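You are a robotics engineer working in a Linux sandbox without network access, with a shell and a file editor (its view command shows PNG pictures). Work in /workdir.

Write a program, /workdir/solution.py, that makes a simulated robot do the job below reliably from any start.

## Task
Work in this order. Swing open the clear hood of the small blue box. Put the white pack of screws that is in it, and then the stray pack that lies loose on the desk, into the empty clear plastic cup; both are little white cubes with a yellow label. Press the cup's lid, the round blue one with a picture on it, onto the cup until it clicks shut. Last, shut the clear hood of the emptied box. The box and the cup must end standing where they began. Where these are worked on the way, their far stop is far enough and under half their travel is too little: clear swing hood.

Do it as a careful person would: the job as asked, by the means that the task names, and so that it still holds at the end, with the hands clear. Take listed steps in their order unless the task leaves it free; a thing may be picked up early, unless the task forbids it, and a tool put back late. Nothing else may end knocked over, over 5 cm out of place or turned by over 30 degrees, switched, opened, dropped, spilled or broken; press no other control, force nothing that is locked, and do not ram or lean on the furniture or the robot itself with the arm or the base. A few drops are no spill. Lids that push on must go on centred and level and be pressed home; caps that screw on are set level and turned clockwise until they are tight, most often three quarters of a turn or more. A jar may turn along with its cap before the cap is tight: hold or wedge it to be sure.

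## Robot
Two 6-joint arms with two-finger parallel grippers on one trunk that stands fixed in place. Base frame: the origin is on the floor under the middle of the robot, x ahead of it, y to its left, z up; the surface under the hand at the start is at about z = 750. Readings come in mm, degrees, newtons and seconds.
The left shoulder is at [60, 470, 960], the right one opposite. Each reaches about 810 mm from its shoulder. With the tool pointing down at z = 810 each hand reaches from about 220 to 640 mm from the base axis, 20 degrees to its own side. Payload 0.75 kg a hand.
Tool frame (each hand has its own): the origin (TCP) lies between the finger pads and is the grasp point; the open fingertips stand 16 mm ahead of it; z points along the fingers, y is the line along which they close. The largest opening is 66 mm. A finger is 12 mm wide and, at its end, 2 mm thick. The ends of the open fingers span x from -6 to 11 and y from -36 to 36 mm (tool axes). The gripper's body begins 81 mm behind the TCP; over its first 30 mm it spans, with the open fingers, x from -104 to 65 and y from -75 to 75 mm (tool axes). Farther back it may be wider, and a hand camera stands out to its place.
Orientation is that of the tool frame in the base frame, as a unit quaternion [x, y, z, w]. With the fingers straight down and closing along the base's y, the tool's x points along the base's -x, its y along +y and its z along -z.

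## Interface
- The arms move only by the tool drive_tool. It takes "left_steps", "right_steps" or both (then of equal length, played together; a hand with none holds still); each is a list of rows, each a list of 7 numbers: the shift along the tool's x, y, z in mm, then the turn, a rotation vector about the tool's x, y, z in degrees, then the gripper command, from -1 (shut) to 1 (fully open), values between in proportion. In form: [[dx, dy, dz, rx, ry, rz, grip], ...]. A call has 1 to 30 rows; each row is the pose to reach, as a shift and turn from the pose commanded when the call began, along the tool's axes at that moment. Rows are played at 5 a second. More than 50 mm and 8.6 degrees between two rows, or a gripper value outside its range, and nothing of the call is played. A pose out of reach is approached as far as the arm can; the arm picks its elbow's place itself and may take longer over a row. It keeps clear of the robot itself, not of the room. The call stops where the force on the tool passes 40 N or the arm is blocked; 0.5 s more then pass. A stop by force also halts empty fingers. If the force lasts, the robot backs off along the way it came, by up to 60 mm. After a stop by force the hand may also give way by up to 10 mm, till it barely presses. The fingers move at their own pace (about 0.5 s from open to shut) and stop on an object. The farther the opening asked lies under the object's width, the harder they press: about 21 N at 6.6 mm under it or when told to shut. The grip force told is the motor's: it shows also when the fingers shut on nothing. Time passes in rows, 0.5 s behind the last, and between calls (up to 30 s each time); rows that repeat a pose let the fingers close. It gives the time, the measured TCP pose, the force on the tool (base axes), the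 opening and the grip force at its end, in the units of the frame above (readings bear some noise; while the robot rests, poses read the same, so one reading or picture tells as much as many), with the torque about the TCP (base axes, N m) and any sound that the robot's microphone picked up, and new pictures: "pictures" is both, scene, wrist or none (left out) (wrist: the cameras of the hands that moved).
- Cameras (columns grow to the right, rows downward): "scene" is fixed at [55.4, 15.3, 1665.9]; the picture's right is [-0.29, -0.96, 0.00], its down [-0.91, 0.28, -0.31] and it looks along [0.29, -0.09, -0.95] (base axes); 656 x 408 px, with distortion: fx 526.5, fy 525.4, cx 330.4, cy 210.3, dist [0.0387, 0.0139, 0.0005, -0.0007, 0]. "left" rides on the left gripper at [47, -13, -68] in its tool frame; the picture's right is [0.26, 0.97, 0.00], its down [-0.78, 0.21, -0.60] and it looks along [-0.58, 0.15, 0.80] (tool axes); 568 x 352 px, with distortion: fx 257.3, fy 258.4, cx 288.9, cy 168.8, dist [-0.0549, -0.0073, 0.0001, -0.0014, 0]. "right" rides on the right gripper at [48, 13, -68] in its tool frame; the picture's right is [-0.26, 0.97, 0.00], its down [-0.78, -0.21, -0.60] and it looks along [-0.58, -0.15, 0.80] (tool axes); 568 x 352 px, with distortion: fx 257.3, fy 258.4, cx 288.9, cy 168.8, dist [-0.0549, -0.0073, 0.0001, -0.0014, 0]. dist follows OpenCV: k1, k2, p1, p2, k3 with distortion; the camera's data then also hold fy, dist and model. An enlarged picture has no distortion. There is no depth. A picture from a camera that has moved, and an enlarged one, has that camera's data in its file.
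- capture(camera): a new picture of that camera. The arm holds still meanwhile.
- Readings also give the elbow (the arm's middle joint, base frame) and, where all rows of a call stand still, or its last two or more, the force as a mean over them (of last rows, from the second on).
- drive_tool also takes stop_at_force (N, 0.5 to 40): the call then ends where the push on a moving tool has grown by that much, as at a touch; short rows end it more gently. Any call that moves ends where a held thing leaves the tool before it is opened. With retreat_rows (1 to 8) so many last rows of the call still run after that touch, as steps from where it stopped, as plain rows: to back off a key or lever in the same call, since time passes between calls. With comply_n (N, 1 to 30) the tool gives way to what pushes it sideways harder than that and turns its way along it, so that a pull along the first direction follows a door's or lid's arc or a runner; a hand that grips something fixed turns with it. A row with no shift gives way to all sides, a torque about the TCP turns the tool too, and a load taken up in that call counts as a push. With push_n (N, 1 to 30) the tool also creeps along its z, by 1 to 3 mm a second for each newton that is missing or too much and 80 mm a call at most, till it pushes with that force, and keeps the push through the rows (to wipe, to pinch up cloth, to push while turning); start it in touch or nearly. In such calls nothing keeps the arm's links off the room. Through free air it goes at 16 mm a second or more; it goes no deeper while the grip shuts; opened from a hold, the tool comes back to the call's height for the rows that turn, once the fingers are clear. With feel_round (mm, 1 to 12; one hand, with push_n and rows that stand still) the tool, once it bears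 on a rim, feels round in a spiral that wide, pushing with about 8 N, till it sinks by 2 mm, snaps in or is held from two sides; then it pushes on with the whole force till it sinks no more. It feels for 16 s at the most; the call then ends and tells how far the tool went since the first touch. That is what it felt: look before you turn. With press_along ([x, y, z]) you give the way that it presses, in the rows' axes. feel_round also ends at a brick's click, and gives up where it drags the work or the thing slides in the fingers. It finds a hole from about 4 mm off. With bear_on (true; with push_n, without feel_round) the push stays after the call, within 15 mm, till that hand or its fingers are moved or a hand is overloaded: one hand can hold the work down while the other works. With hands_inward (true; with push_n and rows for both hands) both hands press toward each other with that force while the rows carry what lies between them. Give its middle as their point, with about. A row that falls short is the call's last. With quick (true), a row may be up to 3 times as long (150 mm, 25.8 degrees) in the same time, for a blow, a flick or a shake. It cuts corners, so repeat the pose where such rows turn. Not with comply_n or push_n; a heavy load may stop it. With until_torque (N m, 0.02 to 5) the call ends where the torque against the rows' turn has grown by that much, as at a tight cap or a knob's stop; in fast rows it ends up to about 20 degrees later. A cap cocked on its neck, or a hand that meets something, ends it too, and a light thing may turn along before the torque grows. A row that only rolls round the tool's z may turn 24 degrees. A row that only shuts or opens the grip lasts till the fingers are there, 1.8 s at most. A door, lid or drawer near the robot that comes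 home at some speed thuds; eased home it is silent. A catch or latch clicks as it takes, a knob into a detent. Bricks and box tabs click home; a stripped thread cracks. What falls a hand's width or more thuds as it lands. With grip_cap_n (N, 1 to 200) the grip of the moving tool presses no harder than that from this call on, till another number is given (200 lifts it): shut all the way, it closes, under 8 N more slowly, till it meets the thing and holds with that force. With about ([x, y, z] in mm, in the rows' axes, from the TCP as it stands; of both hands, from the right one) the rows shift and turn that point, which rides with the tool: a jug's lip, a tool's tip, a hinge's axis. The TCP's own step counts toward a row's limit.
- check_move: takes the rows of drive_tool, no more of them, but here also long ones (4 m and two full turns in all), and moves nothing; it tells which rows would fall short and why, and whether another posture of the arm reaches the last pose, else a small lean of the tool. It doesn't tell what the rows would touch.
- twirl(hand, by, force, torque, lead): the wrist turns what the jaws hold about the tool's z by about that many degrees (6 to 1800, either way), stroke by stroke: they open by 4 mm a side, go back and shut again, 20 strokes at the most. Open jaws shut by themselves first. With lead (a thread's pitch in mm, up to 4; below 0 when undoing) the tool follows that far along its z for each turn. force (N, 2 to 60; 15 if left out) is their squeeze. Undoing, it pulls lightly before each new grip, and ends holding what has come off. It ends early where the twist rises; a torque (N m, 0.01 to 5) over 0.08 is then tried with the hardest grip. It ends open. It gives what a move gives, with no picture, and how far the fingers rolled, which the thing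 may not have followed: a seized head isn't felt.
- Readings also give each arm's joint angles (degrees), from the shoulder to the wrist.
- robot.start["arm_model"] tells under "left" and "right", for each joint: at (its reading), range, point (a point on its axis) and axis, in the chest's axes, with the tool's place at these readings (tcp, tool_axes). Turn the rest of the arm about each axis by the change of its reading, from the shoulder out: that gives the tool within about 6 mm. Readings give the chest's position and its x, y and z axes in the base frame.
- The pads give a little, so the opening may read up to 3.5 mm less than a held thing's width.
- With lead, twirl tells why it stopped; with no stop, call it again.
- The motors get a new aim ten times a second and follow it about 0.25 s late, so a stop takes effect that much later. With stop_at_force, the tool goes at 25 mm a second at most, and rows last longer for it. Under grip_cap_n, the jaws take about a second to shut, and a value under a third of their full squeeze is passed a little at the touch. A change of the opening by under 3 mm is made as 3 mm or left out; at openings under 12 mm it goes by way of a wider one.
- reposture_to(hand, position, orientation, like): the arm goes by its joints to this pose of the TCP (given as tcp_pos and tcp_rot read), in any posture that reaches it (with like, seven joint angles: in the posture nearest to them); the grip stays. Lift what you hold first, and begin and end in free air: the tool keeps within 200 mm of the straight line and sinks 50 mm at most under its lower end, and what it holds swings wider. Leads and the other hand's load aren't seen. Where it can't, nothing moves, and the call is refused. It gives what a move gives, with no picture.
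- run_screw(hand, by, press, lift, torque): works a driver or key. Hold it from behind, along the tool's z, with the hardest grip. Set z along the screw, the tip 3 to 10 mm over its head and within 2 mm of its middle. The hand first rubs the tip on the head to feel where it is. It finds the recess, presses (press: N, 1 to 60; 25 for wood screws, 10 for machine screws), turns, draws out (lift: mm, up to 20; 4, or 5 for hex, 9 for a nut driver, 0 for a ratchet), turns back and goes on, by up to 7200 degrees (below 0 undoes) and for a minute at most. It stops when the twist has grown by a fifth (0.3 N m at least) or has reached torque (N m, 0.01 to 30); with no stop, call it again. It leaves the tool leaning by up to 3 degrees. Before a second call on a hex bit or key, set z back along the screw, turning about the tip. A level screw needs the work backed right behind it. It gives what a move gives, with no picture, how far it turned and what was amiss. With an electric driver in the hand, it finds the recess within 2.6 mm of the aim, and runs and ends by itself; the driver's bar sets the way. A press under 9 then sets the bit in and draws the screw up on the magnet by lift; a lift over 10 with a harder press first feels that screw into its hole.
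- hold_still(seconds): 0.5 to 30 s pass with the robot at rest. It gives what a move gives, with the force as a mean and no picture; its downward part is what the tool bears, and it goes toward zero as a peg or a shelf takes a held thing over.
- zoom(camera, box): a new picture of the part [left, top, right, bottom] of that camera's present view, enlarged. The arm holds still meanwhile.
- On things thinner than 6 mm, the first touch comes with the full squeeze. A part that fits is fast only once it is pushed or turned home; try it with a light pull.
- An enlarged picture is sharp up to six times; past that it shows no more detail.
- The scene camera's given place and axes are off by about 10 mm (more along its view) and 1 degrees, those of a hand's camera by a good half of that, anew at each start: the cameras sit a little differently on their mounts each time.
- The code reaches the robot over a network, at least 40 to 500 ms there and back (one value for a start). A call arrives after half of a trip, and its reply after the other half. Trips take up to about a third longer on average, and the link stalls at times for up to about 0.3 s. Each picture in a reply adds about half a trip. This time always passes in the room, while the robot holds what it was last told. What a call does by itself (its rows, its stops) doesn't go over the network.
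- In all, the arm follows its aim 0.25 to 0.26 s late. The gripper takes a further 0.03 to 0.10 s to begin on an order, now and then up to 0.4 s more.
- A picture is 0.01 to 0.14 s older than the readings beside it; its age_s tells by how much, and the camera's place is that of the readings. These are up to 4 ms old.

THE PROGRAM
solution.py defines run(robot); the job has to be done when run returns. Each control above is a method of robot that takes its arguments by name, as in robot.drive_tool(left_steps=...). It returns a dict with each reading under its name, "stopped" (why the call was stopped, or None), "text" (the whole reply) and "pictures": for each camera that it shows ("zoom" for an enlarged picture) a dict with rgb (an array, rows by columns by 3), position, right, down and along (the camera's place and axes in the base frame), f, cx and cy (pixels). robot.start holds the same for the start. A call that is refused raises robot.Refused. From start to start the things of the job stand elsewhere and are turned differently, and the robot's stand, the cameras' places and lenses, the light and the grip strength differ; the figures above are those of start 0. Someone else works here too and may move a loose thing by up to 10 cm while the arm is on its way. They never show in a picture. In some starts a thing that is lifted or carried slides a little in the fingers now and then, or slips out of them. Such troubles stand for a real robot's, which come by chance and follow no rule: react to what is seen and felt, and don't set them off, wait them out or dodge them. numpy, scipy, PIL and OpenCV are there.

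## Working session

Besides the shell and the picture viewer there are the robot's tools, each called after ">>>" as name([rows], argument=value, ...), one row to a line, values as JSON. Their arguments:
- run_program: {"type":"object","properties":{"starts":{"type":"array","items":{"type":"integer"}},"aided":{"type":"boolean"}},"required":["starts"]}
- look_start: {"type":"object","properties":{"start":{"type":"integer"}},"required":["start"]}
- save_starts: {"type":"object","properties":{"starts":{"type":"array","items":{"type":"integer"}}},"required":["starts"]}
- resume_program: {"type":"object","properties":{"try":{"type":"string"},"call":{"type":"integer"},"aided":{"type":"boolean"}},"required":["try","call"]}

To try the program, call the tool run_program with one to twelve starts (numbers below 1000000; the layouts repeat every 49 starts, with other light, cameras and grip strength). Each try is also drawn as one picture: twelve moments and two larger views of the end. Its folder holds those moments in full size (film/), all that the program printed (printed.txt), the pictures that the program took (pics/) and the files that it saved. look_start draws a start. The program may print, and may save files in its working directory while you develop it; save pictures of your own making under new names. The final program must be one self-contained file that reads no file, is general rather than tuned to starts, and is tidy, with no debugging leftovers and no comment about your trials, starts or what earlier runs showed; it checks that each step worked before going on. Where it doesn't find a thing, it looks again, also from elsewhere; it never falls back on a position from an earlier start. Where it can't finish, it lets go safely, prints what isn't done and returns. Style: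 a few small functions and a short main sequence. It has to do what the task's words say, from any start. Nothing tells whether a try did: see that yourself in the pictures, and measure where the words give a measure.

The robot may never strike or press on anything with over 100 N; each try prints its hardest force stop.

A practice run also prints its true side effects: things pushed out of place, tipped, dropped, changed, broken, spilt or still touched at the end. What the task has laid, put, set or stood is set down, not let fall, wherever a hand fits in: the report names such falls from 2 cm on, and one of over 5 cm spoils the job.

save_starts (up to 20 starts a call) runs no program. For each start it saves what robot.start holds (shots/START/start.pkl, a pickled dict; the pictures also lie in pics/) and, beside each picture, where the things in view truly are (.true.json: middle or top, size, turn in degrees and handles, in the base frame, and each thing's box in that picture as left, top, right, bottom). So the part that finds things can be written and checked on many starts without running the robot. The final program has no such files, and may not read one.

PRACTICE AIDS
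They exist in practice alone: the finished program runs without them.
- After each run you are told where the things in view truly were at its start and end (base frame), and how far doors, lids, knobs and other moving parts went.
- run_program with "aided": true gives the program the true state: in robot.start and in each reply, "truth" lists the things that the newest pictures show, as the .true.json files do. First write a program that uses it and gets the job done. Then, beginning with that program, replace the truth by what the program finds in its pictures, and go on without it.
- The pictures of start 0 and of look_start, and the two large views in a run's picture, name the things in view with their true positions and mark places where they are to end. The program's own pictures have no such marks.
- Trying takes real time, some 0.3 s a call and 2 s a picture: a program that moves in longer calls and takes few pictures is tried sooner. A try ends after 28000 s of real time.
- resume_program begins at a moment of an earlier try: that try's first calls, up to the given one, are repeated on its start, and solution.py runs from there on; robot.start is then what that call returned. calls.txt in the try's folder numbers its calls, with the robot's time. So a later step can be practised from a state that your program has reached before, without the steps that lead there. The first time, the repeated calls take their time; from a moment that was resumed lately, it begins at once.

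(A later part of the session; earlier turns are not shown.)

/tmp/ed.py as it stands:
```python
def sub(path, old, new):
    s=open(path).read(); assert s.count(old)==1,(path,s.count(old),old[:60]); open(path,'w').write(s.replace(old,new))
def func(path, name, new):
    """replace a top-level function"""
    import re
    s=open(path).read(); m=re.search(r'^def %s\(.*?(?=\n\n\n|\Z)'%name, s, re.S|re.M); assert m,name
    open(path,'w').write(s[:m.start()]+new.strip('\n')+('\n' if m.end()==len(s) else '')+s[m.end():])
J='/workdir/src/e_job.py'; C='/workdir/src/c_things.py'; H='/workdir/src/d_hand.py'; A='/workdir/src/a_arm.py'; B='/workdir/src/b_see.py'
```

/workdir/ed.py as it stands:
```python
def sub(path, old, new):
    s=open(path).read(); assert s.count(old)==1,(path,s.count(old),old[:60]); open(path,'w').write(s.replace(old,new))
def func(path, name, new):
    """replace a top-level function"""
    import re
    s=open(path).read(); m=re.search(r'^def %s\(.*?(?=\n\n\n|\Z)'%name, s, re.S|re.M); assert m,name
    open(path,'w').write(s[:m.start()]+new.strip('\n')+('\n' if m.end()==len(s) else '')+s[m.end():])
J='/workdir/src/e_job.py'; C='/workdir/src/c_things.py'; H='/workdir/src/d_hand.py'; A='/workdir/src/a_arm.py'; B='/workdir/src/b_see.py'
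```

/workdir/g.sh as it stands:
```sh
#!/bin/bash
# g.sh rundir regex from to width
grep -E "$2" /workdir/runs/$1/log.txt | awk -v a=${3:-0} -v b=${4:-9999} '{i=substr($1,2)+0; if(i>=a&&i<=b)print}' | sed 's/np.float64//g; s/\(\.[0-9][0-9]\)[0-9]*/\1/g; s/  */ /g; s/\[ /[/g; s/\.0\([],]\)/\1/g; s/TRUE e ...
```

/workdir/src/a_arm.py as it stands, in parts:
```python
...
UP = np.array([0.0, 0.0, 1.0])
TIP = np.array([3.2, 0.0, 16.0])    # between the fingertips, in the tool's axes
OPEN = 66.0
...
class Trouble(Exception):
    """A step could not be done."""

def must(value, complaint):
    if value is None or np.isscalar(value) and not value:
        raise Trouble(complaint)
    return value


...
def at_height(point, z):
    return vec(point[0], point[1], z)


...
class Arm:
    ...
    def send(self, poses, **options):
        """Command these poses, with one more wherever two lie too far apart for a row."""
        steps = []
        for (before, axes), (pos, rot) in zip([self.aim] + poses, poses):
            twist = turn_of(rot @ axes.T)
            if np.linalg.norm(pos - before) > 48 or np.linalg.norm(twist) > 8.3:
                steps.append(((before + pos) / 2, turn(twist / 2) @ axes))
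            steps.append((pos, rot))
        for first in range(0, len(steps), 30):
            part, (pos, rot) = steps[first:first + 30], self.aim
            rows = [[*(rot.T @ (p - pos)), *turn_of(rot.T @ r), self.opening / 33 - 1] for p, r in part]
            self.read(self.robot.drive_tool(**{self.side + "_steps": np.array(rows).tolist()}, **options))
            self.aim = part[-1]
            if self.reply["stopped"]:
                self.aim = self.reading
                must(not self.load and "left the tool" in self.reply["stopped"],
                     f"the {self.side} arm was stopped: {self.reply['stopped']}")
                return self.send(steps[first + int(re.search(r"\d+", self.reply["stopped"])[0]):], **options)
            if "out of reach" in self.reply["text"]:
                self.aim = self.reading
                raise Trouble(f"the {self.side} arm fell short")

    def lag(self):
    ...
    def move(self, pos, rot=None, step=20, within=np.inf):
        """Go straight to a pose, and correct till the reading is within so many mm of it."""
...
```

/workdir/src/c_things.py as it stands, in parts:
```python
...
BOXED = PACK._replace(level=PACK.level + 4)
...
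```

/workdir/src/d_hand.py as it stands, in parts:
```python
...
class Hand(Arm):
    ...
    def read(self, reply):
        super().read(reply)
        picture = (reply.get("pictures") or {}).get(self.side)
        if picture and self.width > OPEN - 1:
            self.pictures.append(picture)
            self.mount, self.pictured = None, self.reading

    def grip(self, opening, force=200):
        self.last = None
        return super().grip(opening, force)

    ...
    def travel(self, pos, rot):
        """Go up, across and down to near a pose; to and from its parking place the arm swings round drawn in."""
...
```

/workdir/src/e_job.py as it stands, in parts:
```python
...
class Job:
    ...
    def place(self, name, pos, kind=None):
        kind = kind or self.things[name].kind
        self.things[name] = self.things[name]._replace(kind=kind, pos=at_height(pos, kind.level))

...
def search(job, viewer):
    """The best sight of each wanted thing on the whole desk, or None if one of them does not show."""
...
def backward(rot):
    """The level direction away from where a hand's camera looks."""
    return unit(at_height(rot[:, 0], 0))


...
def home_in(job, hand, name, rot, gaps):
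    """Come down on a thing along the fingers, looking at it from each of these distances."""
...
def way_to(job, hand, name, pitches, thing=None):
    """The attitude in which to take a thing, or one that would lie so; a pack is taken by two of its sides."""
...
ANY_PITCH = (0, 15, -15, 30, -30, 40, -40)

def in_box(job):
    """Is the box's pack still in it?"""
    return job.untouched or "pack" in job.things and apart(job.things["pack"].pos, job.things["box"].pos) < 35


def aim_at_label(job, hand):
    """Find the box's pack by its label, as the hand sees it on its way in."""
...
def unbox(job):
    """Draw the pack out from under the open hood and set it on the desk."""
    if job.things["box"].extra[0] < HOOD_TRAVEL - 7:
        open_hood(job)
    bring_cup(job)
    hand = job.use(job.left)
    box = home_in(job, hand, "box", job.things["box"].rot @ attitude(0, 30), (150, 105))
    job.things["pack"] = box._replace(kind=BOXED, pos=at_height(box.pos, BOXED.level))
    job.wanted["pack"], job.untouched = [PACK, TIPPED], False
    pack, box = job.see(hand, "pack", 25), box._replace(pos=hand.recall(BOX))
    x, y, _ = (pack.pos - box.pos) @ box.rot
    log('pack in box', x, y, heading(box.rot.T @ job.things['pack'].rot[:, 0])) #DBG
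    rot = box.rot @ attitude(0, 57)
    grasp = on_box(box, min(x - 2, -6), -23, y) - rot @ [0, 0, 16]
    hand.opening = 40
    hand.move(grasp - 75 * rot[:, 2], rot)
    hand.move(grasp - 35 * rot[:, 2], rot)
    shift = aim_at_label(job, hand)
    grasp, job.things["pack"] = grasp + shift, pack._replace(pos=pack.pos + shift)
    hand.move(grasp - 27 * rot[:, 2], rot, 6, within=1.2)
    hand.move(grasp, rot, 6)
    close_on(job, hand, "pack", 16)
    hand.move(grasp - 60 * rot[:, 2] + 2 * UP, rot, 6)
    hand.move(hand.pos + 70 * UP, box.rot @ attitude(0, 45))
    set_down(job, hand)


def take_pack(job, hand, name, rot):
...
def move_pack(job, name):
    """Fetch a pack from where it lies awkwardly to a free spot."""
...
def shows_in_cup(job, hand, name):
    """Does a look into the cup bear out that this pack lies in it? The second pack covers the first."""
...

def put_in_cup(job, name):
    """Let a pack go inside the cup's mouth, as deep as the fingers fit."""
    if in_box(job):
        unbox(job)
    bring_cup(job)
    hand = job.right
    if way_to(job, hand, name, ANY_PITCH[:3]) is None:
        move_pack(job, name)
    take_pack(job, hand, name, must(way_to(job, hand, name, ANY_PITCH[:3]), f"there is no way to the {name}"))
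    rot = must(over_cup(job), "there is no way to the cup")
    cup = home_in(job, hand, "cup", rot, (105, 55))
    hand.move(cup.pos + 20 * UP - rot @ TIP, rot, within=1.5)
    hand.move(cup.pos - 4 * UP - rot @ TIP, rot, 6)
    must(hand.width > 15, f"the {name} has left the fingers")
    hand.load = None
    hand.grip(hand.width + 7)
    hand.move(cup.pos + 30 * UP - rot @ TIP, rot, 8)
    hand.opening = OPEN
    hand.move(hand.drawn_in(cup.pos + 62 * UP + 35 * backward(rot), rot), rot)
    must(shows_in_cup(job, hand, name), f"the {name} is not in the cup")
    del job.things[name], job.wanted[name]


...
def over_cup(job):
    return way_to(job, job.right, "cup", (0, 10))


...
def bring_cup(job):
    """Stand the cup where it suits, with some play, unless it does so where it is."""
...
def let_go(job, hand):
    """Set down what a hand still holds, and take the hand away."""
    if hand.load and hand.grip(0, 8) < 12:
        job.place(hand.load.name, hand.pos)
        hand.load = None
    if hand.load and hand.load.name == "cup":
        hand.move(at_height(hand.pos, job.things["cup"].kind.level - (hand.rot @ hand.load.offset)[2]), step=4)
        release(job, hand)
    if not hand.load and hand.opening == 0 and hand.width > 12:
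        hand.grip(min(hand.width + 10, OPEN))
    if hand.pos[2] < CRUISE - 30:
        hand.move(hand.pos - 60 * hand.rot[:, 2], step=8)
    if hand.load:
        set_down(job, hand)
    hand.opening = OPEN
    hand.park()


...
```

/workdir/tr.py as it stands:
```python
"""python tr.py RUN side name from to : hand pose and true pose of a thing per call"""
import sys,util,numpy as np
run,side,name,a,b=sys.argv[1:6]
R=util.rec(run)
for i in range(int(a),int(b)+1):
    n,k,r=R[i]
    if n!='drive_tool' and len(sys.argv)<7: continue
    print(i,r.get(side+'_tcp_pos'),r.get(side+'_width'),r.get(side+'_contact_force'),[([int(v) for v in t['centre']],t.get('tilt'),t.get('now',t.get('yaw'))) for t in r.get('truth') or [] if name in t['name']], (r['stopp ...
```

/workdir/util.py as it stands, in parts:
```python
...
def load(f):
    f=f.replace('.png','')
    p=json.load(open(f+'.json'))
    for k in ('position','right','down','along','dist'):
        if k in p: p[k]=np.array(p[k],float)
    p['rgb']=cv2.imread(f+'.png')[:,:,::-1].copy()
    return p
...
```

```bash
cd /workdir; for r in "21 107" "32 108" "35 108" "44 129"; do set -- $r; echo "== $1"; ./g.sh 033_start$1 "sight pack|TROUBLE" $(($2-8)) $2 300 | sed -E "s/\('hood'[^)]*\)//; s/\('(cup|lid)'[^)]*\)//g; s/'screws', //g" | cut -c1-150; python tr.py 033_start$1 right screws $(($2-7)) $2 | sed -E 's/^([0-9]+ \[[^]]*\]) [0-9.]+ \[[^]]*\]/\1/' | cut -c1-130; done
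```

```text
== 21
[103] right sight pack [395.8 5. 771.1] [-1.5 1. 13.7] [] 0.83
[105] right sight pack [397.2 7.8 768.7] [-2. 0.4 14. ] [] 0.76
[107] right sight pack [408.3 25.7 771.4] [-0.4 2.7 -11. ] [] 0.13
[107] TROUBLE the pack is not where it was [, ([342, 68, 761], 0), , ([373, -368, 761], 0), ]
100 [213.3, -224.4, 1013.2] [([395, 16, 761], 0, -164.0), ([373, -368, 761], 0, 169.0)] 
101 [349.5, 0.8, 928.9] [([395, 16, 761], 0, -164.0), ([373, -368, 761], 0, 169.0)] 
102 [350.4, 1.1, 927.8] [([395, 16, 761], 0, -164.0), ([373, -368, 761], 0, 169.0)] 
104 [374.2, -2.1, 860.2] [([395, 16, 761], 0, -164.0), ([373, -368, 761], 0, 169.0)] 
106 [387.7, 2.9, 815.9] [([342, 68, 761], 0, -168.0), ([373, -368, 761], 0, 169.0)] 
== 32
[104] right sight pack [315.9 48.7 774. ] [-2.5 -1.2 -3.9] [] 0.82
[106] right sight pack [318.7 51.5 769.2] [-0.8 1.2 -3.3] [] 0.81
[108] right sight pack [333.8 35.1 771.8] [1.7 -0.9 -23.6] [] 0.11
[108] TROUBLE the pack is not where it was [, ([335, 5, 761], 0), , ([445, -295, 761], 0), ]
101 [177.1, -202.4, 1013.8] [([306, 62, 761], 0, -180.0), ([445, -295, 761], 0, 64.0)] 
102 [289.3, 27.9, 930.9] [([306, 62, 761], 0, -180.0), ([445, -295, 761], 0, 64.0)] 
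103 [289.3, 28.5, 928.8] [([306, 62, 761], 0, -180.0), ([445, -295, 761], 0, 64.0)] 
105 [306.8, 32.7, 862.3] [([306, 62, 761], 0, -180.0), ([445, -295, 761], 0, 64.0)] 
107 [308.8, 48.5, 819.5] [([335, 5, 761], 0, -179.0), ([445, -295, 761], 0, 64.0)] 
== 35
[104] right sight pack [333.3 30.4 771.7] [-0.8 0.7 17.8] [] 0.84
[106] right sight pack [333.9 30.4 769.1] [-0.3 -1.1 18. ] [] 0.79
[108] right sight pack [350. 39.1 771.3] [1.4 1.1 -5.7] [] 0.15
[108] TROUBLE the pack is not where it was [, ([330, -69, 761], 0), , ([329, -297, 761], 0), ]
101 [195.4, -207.7, 1013.1] [([340, 26, 761], 0, -165.0), ([329, -297, 761], 0, 155.0)] 
102 [311.2, 18.1, 929.9] [([340, 26, 761], 0, -165.0), ([329, -297, 761], 0, 155.0)] 
103 [311.2, 19.9, 930.2] [([340, 26, 761], 0, -165.0), ([329, -297, 761], 0, 155.0)] 
105 [312.8, 27.8, 859.5] [([340, 26, 761], 0, -165.0), ([329, -297, 761], 0, 155.0)] 
107 [323.4, 32.0, 817.2] [([330, -69, 761], 0, -164.0), ([329, -297, 761], 0, 155.0)] 
== 44
[125] right sight pack [356.7 20. 770.9] [-0.1 0.4 14.6] [] 0.84
[127] right sight pack [356.9 19.4 769.6] [-0.1 -1.2 14.5] [] 0.8
[129] right sight pack [357.1 3.3 772. ] [-2. -1.1 13.5] [] 0.11
[129] TROUBLE the pack is not where it was [, ([427, 70, 761], 0), , ([321, -161, 761], 0), ]
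122 [209.4, -213.6, 1016.3] [([363, 16, 761], 0, -165.0), ([321, -161, 761], 0, 159.0)] 
123 [332.7, 15.1, 929.6] [([363, 16, 761], 0, -165.0), ([321, -161, 761], 0, 159.0)] 
124 [334.1, 15.9, 928.1] [([363, 16, 761], 0, -165.0), ([321, -161, 761], 0, 159.0)] 
126 [336.3, 19.0, 860.7] [([363, 16, 761], 0, -165.0), ([321, -161, 761], 0, 159.0)] 
128 [348.6, 21.9, 817.1] [([422, 66, 761], 0, -164.0), ([321, -161, 761], 0, 159.0)] 
```

```bash
cd /workdir && cat > slides.py <<'E'
import sys,glob,pickle,numpy as np
from scipy.spatial.transform import Rotation as Ro
n0=0
for f in sorted(sum((glob.glob(f'/workdir/runs/{p}*/rec.pkl') for p in sys.argv[1:]),[])):
    R=pickle.load(open(f,'rb')); out=[]
    for s in ('left','right'):
        prev=None
        for i,(n,k,r) in enumerate(R):
            if n!='drive_tool' or not r.get('truth') or s+'_steps' not in k: continue
            if k[s+'_steps'][0][6]>-.99 or r[s+'_width']<15: prev=None; continue
            p=np.array(r[s+'_tcp_pos']); M=Ro.from_quat(r[s+'_tcp_rot']).as_matrix()
            nm='screws' if r[s+'_width']<35 else 'water cup' if r[s+'_width']<57 else 'cup lid'
            L=[t for t in r['truth'] if t['name'].endswith(nm)]
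            if not L: continue
            t=min(L,key=lambda t:np.linalg.norm(t['centre']-p)); o=(t['centre']-p)@M
            if prev is not None and np.linalg.norm(o)<90 and abs(o[2]-prev[2])>2.5: out.append(f"{i} {s[0]} {nm} {(o-prev).round(0)} t{t['tilt']}")
            prev=o
    if out: print(f.split('/')[-2],*out[:4],sep=' | ')
    else: n0+=1
print(n0,'without')
E
python slides.py 023 026 03 | cut -c1-200; grep -h "\] held" runs/02[3-9]*/log.txt runs/03*/log.txt | sed -E 's/^\[[0-9]+\] held //' | tr -d '[]' | awk '{d=sqrt(($1-$4)^2+($2-$5)^2+($3-$6)^2); t=sqrt($7^2+$8^2); printf "%.1f/%.1f ", d, t}'
```

```text
023_start29 | 89 l screws [ 2. -8. -5.] t41 | 139 r screws [3. 0. 3.] t6 | 156 r screws [-0. -4.  4.] t13 | 194 r cup lid [-2. -0. -6.] t1
023_start46 | 120 l screws [ -8. -12.  -6.] t47 | 121 l screws [-1. 12. -3.] t10 | 171 r screws [ 0. -2. -5.] t1 | 215 r cup lid [ 0. -0.  3.] t1
026_start14 | 102 l screws [-6.  1.  5.] t27 | 128 r screws [ 2. -2.  3.] t14
026_start38 | 100 l screws [-3. -0. -3.] t10 | 187 r screws [ 0. -1. -3.] t0 | 205 r screws [ 2. -1.  3.] t1 | 234 r cup lid [2. 0. 5.] t1
030_start11 | 108 l screws [-10.   4.   7.] t32
030_start46 | 110 l screws [ -6. -13.  -7.] t56 | 111 l screws [-6.  7. -7.] t10 | 159 r screws [-1. -4. -3.] t0 | 176 r screws [-0.  1.  3.] t1
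031_start1 | 114 l screws [5. 6. 8.] t30
031_start14 | 90 l screws [-6.  1.  4.] t26 | 112 r screws [-0. -2.  4.] t3
031_start15 | 125 l screws [ 1. -9. -8.] t40
031_start22 | 132 l screws [1. 4. 4.] t30 | 156 r screws [1. 0. 3.] t1
031_start27 | 108 l screws [-11.  10.  11.] t37 | 109 l screws [8. 2. 3.] t11
032_start3 | 80 l screws [-4. -3. -3.] t38 | 81 l screws [-1.  3. -3.] t7
032_start36 | 221 r screws [ 5. -7.  4.] t19
032_start44 | 152 l screws [7. 4. 8.] t26 | 182 r screws [ -2.   0. -10.] t5 | 183 r screws [-4. -1. -5.] t17
032_start6 | 108 l screws [20. -1. -5.] t40
033_start17 | 84 l screws [-0.  1.  3.] t7
033_start21 | 90 l screws [-2. -4. -7.] t29
033_start30 | 95 l screws [ 6. -8. -5.] t27
033_start32 | 90 l screws [ 6. -6. -6.] t40
033_start35 | 90 l screws [-8.  4.  7.] t31
033_start44 | 111 l screws [8. 4. 8.] t29
033_start48 | 112 l screws [ 9. -3. -4.] t43
8 without
4.1/1.3 2.7/1.1 3.0/3.3 3.5/0.7 2.5/0.9 4.0/1.9 1.9/0.4 1.7/1.6 5.3/1.2 3.8/1.2 1.9/1.4 1.2/0.5 3.3/1.7 1.7/0.2 1.0/0.5 1.9/0.7 1.6/2.5 2.4/0.2 1.1/2.0 0.9/0.6 3.2/1.1 3.5/0.1 1.9/4.2 1.8/1.3 4.5/0.1 3.0/1.2 1.9/1.0 2.4/0.1 1.4/1.2 1.8/1.2 2.0/0.3 
```

```bash
cd /workdir && cp -r src bak/src_033 && grep -h incup runs/02[3-9]*/log.txt runs/03*/log.txt | awk '{n=gsub(/80[0-9]\.0\]/,"&"); if(n) print "two",$3,$4,$3-$4; else print "one",$3,$4,$3-$4}' | sort -k1,1 -k4,4n | awk '{printf "%s:%s/%s ", $1,$2,$3}'; python - <<'E'
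exec(open('/workdir/ed.py').read())
sub(A,'''def must(value, complaint):''','''class Slip(Trouble):
    """A thing has left the fingers."""


def must(value, complaint):''')
sub(A,'''            if self.reply["stopped"]:
                self.aim = self.reading
                must(not self.load and "left the tool" in self.reply["stopped"],
                     f"the {self.side} arm was stopped: {self.reply['stopped']}")
                return self.send(steps[first + int(re.search(r"\\d+", self.reply["stopped"])[0]):], **options)
            if "out of reach" in self.reply["text"]:
                self.aim = self.reading
                raise Trouble(f"the {self.side} arm fell short")
''','''            stop = self.reply["stopped"] or "out of reach" in self.reply["text"] and "out of reach"
            if stop:
                self.aim = self.reading
                must("left the tool" in stop, f"the {self.side} arm was stopped: {stop}")
                return self.send(steps[first + int(re.search(r"\\d+", stop)[0]):], **options)
        if self.load and self.width < 12:
            name, self.load = self.load.name, None
            raise Slip(f"the {name} has slipped from the fingers")
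''')
sub(J,'''    if hand.load and hand.grip(0, 8) < 12:
        job.place(hand.load.name, hand.pos)
        hand.load = None
''','')
func(J,'in_box','''def in_box(job):
    """Is the box's pack still in it, or so close before it that it has to be taken from the front?"""
    if "pack" not in job.things:
        return job.untouched
    x, y, _ = (job.things["pack"].pos - job.things["box"].pos) @ job.things["box"].rot
    return -75 < x < 35 and abs(y) < 35''')
sub(J,'''    job.things["pack"] = box._replace(kind=BOXED, pos=at_height(box.pos, BOXED.level))
''','''    job.place("pack", job.things.setdefault("pack", box).pos, BOXED)
''')
func(J,'put_in_cup','''def lower_into_cup(job, hand, rot):
    """Let the held pack go inside the cup's mouth, as deep as the fingers fit."""
    cup = home_in(job, hand, "cup", rot, (105, 55))
    hand.move(cup.pos + 20 * UP - rot @ TIP, rot, within=1.5)
    hand.move(cup.pos - 4 * UP - rot @ TIP, rot, 6)
    hand.load = None
    hand.grip(hand.width + 7)
    hand.move(cup.pos + 30 * UP - rot @ TIP, rot, 8)


def put_in_cup(job, name):
    if in_box(job):
        unbox(job)
    bring_cup(job)
    hand = job.right
    if way_to(job, hand, name, ANY_PITCH[:3]) is None:
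        move_pack(job, name)
    take_pack(job, hand, name, must(way_to(job, hand, name, ANY_PITCH[:3]), f"there is no way to the {name}"))
    rot = must(over_cup(job), "there is no way to the cup")
    with suppress(Slip):        # it may have fallen into the cup all the same
        lower_into_cup(job, hand, rot)
    hand.opening = OPEN
    hand.travel(job.things["cup"].pos + 62 * UP + 35 * backward(rot), rot)
    must(shows_in_cup(job, hand, name), f"the {name} is not in the cup")
    del job.things[name], job.wanted[name]''')
E
```

```text
one:0.32/0.24 one:0.64/0.5 one:0.64/0.49 one:0.56/0.39 one:0.6/0.43 one:0.73/0.56 one:0.73/0.54 one:0.67/0.47 one:0.72/0.52 one:0.78/0.58 one:0.66/0.45 one:0.66/0.44 one:0.76/0.54 one:0.59/0.36 one:0.67/0.44 one:0.68/0.44 one:0.57/0.3 one:0.68/0.3 one:0.63/0.23 one:0.67/0.27 one:0.69/0.28 one:0.7/0.29 one:0.68/0.26 one:0.59/0.15 one:0.72/0.28 one:0.72/0.28 one:0.73/0.29 one:0.67/0.22 one:0.7/0.25 one:0.67/0.17 one:0.68/0.1 two:0.32/0.77 two:0.35/0.79 two:0.31/0.74 two:0.29/0.71 two:0.35/0.76 two:0.42/0.78 two:0.34/0.68 two:0.42/0.76 two:0.42/0.75 two:0.51/0.83 two:0.39/0.7 two:0.38/0.68 two:0.4/0.68 two:0.48/0.73 two:0.55/0.79 two:0.38/0.61 two:0.61/0.82 two:0.55/0.75 two:0.65/0.83 two:0.4/0.57 two:0.65/0.82 two:0.65/0.82 two:0.67/0.84 two:0.59/0.75 two:0.6/0.76 two:0.64/0.8 two:0.43/0.58 two:0.66/0.81 two:0.46/0.6 two:0.5/0.62 two:0.5/0.34 
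```

```bash
cd /workdir; ls; ls runs | tail -5; wc -l src/*; cat build.sh
```

```text
__pycache__
au.py
bak
build.sh
dv.py
ed.py
em.py
ff.py
ff2.py
fm.npy
g.sh
jumps.py
kin.py
lg.sh
lib0.py
mkset.py
mont.py
pics
plan.py
runs
sh.py
shots
sim.py
simall.sh
slides.py
solution.py
src
start0
t1.py
t10.py
t11.py
t12.py
t2.py
t3.py
t4.py
t5.py
t6.py
t7.py
t8.py
t9.py
tab.py
tb.py
tb2.py
tb3.py
tc.py
tr.py
tw.py
tx.py
util.py
v
x1.py
x2.py
x3.py
x4.py
x5.py
x6.py
x7.py
x8.py
033_start32
033_start35
033_start41
033_start44
033_start48
  224 src/a_arm.py
  153 src/b_see.py
   98 src/c_things.py
  121 src/d_hand.py
   35 src/dev.py
  636 src/e_job.py
  106 src/old_b_see.py
  314 src/old_e_job.py
   24 src/x_util.py
 1711 total
#!/bin/bash
cd /workdir; cat src/a_arm.py src/b_see.py src/c_things.py src/d_hand.py src/e_job.py $1 src/x_util.py src/dev.py > solution.py; python -m pyflakes solution.py 2>/dev/null; python -m py_compile solution.py
```

```bash
cd /workdir; cat src/a_arm.py
```

```text
import re
from collections import namedtuple
from contextlib import suppress
from copy import copy
from itertools import islice, product

import cv2
import numpy as np
from scipy.ndimage import gaussian_filter
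from scipy.optimize import least_squares
from scipy.spatial.transform import Rotation

DESK = 750.0
MOUNT = (168.0, 835.0)      # front and top of the stand that the arms are fixed to
CRUISE = DESK + 180         # height of the TCP on its way over the things
UP = np.array([0.0, 0.0, 1.0])
TIP = np.array([3.2, 0.0, 16.0])    # between the fingertips, in the tool's axes
OPEN = 66.0
SPAN = (565.0, 585.0)       # from shoulder to wrist: at ease, and at the most
JOINTS = [0, 1, 3, 4, 5, 6]
# Degrees by which each joint trails its command, going up and going down.
FRICTION = {1: np.array([.12, .6, .45, .15, .15, .15]), -1: -np.array([.12, 1.35, .45, .15, .25, .15])}
PLAY = np.array([0.8, 0.7, 1.0, 2.2, 1.8, 3.5])     # degrees by which the joints may be off their readings
STIFFNESS = 80.0            # of a joint: N mm of work per degree, for each degree that it is held back


class Trouble(Exception):
    """A step could not be done."""


class Slip(Trouble):
    """A thing has left the fingers."""


def must(value, complaint):
    if value is None or np.isscalar(value) and not value:
        raise Trouble(complaint)
    return value


def vec(*values):
    return np.array(values, float)


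def unit(v):
    return v / np.linalg.norm(v, axis=-1, keepdims=True)


def apart(a, b):
    """Distance seen from above."""
    return np.linalg.norm(np.asarray(a)[..., :2] - np.asarray(b)[..., :2], axis=-1)


def at_height(point, z):
    return vec(point[0], point[1], z)


def heading(direction):
    return np.degrees(np.arctan2(direction[1], direction[0]))


def turn(rotvec):
    return cv2.Rodrigues(np.radians(vec(*rotvec)))[0]


def turn_of(matrix):
    return Rotation.from_matrix(matrix).as_rotvec(degrees=True)


def attitude(yaw, pitch=0.0):
    """Tool axes with the camera looking toward yaw and the fingers down, then leant that way by pitch."""
    return turn([0, 0, yaw]) @ turn([0, -pitch, 0]) @ np.diag([-1.0, 1, -1])


def easing(steps):
    """Parts of a way, none longer than one of so many steps, slowing toward the end."""
    return 1 - np.linspace(1, 0, int(1.3 * steps) + 2)[1:] ** 1.3


# ---------------------------------------------------------------- arms

class Arm:
    """Moves one soft arm, leading each joint by its friction.

    reading and aim are poses as the motors know them. The joints are truly off by offsets,
    which gives the tool's true pose, pos and rot.
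    """

    def __init__(self, robot, side):
        self.robot, self.side = robot, side
        self.model = robot.start["arm_model"][side]
        self.chest = vec(*robot.start["chest position"])
        self.shoulder = self.chest + self.model["point"][1]
        self.wrist = np.array(self.model["tool_axes"]) @ (vec(*self.model["point"][5]) - self.model["tcp"])
        self.lead, self.offsets = dict(FRICTION), np.zeros(6)
        self.opening, self.load, self.clicked = OPEN, None, False
        self.read(robot.start)
        self.aim = self.reading

    def read(self, reply):
        self.reply, self.width = reply, reply[self.side + "_width"]
        self.reading = vec(*reply[self.side + "_tcp_pos"]), Rotation.from_quat(reply[self.side + "_tcp_rot"]).as_matrix()
        self.joints = self.inverse(*self.reading, vec(*reply[self.side + "_joint angles"])[JOINTS])[0]
        self.clicked |= bool(re.search("heard:.*(click|snap)", reply["text"]))
        self.locate()

    def locate(self):
        self.pos, self.rot, self.jacobian = self.forward(self.joints + self.offsets)

    def forward(self, joints):
        """Tool pose and Jacobian (mm and degrees per degree) at these joint angles."""
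        rot, shift, axes, points = np.eye(3), self.chest, [], []
        for j, angle in zip(JOINTS, joints):
            axis, point = unit(vec(*self.model["axis"][j])), vec(*self.model["point"][j])
            axes.append(rot @ axis)
            points.append(rot @ point + shift)
            step = turn(axis * (angle - self.model["at"][j]))
            shift, rot = shift + rot @ (point - step @ point), rot @ step
        pos = rot @ self.model["tcp"] + shift
        jacobian = np.c_[np.radians(np.cross(axes, pos - points)), axes].T
        return pos, rot @ np.transpose(self.model["tool_axes"]), jacobian

    def inverse(self, pos, rot, joints=None):
        """Joint angles for a pose, the Jacobian there, and by how much they miss it."""
        joints = vec(*self.model["at"])[JOINTS] if joints is None else joints
        for _ in range(40):
            now, axes, jacobian = self.forward(joints)
            miss = np.r_[pos - now, turn_of(rot @ axes.T)]
            if np.linalg.norm(miss) < 0.02:
                break
            step = np.linalg.solve(jacobian.T @ jacobian + 1e-3 * np.eye(6), jacobian.T @ miss)
            joints = np.clip(joints + step / max(1, np.abs(step).max() / 15),
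                             *np.array(self.model["range"])[JOINTS].T)
        return joints, jacobian, np.linalg.norm(miss)

    def reaches(self, pos, rot, span=SPAN[-1]):
        """Is the pose within reach, with the elbow and the wrist well bent?"""
        if np.linalg.norm(pos + rot @ self.wrist - self.shoulder) > span:
            return False
        joints, _, miss = self.inverse(pos, rot)
        return miss < 0.5 and 20 < joints[4] < 118 and abs(joints[5]) < 162

    def drawn_in(self, pos, rot):
        """A place brought toward the shoulder till the arm is at ease; stretched, it reads false forces."""
        arm = pos + rot @ self.wrist - self.shoulder
        excess = np.linalg.norm(arm[:2]) - np.sqrt(SPAN[0] ** 2 - arm[2] ** 2)
        return pos - max(excess, 0) * unit(at_height(arm, 0))

    def bearing(self, point):
        return heading(point - self.shoulder)

    def send(self, poses, **options):
        """Command these poses, with one more wherever two lie too far apart for a row."""
        steps = []
        for (before, axes), (pos, rot) in zip([self.aim] + poses, poses):
            twist = turn_of(rot @ axes.T)
            if np.linalg.norm(pos - before) > 48 or np.linalg.norm(twist) > 8.3:
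                steps.append(((before + pos) / 2, turn(twist / 2) @ axes))
            steps.append((pos, rot))
        for first in range(0, len(steps), 30):
            part, (pos, rot) = steps[first:first + 30], self.aim
            rows = [[*(rot.T @ (p - pos)), *turn_of(rot.T @ r), self.opening / 33 - 1] for p, r in part]
            self.read(self.robot.drive_tool(**{self.side + "_steps": np.array(rows).tolist()}, **options))
            self.aim = part[-1]
            stop = self.reply["stopped"] or "out of reach" in self.reply["text"] and "out of reach"
            if stop:
                self.aim = self.reading
                must("left the tool" in stop, f"the {self.side} arm was stopped: {stop}")
                return self.send(steps[first + int(re.search(r"\d+", stop)[0]):], **options)
        if self.load and self.width < 12:
            name, self.load = self.load.name, None
            raise Slip(f"the {name} has slipped from the fingers")

    def lag(self):
        """How far each joint trails its command."""
        return self.inverse(*self.aim, self.joints)[0] - self.joints

    def follow(self, poses, push=None, **options):
        """Pass through the poses, bearing down with push newtons; in free air, learn the joints' friction."""
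        joints = mark = self.joints + self.offsets
        lead, run, commands = np.clip(self.lag(), -2.5, 2.5), np.zeros(6), []
        for pos, rot in poses:
            joints, jacobian, miss = self.inverse(pos, rot, joints)
            must(miss < 10, f"the {self.side} arm does not reach that far")
            change = np.where(np.abs(joints - mark) > 0.06, joints - mark, 0)
            run, mark = np.where(run * change < 0, change, run + change), mark + change
            strain = -(push or 0) * jacobian[2] / STIFFNESS
            if push is not None:
                lead = np.where(run == 0, 0, lead)
            for way in (1, -1):
                lead = np.where(np.where(change == 0, strain, change) * way > 0.05, self.lead[way], lead)
            commands.append(self.forward(joints - self.offsets + lead + strain)[:2])
        self.send(commands + commands[-1:], **options)
        if push is None:
            for way in (1, -1):
                lag = np.clip(self.lag(), FRICTION[way] - 0.6, FRICTION[way] + 0.6)
                self.lead[way] = np.where(run * way > 0, 0.4 * self.lead[way] + 0.6 * lag, self.lead[way])

    def swing(self, pos, rot, **options):
        """Go to a pose with all joints turning evenly, which keeps the whole way within reach."""
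        start, poses = self.joints + self.offsets, []
        change = self.inverse(pos, rot)[0] - start
        for part in easing(max(np.linalg.norm(change) / 5.5, np.linalg.norm(pos - self.pos) / 30)):
            point, axes, _ = self.forward(start + part * change)
            poses.append((at_height(point, max(point[2], min(self.pos[2], pos[2]) - 5)), axes))
        self.follow(poses, **options)
        log(self.side, 'swing', pos, 'err', self.pos - pos, 'low', min(p[2] for p, _ in poses)) #DBG

    def move(self, pos, rot=None, step=20, within=np.inf):
        """Go straight to a pose, and correct till the reading is within so many mm of it."""
        rot = self.rot if rot is None else rot
        for _ in range(4):
            shift, twist = pos - self.pos, turn_of(rot @ self.rot.T)
            parts = easing(max(np.linalg.norm(shift) / step, np.linalg.norm(twist) / 5))
            self.follow([(self.pos + shift * part, turn(twist * part) @ self.rot) for part in parts])
            log(self.side, 'move', pos, 'err', self.pos - pos, turn_of(self.rot @ rot.T), 'F', vec(*self.reply[self.side + '_contact_force']), 'w', self.width) #DBG
            if np.linalg.norm(self.pos - pos) < within:
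                break

    def grip(self, opening, force=200):
        self.opening = opening
        self.send([self.aim] * (4 if force == 200 else 9), grip_cap_n=force)
        log(self.side, 'grip', opening, force, '->', self.width, self.reply[self.side + '_gripper_force']) #DBG
        return self.width
```

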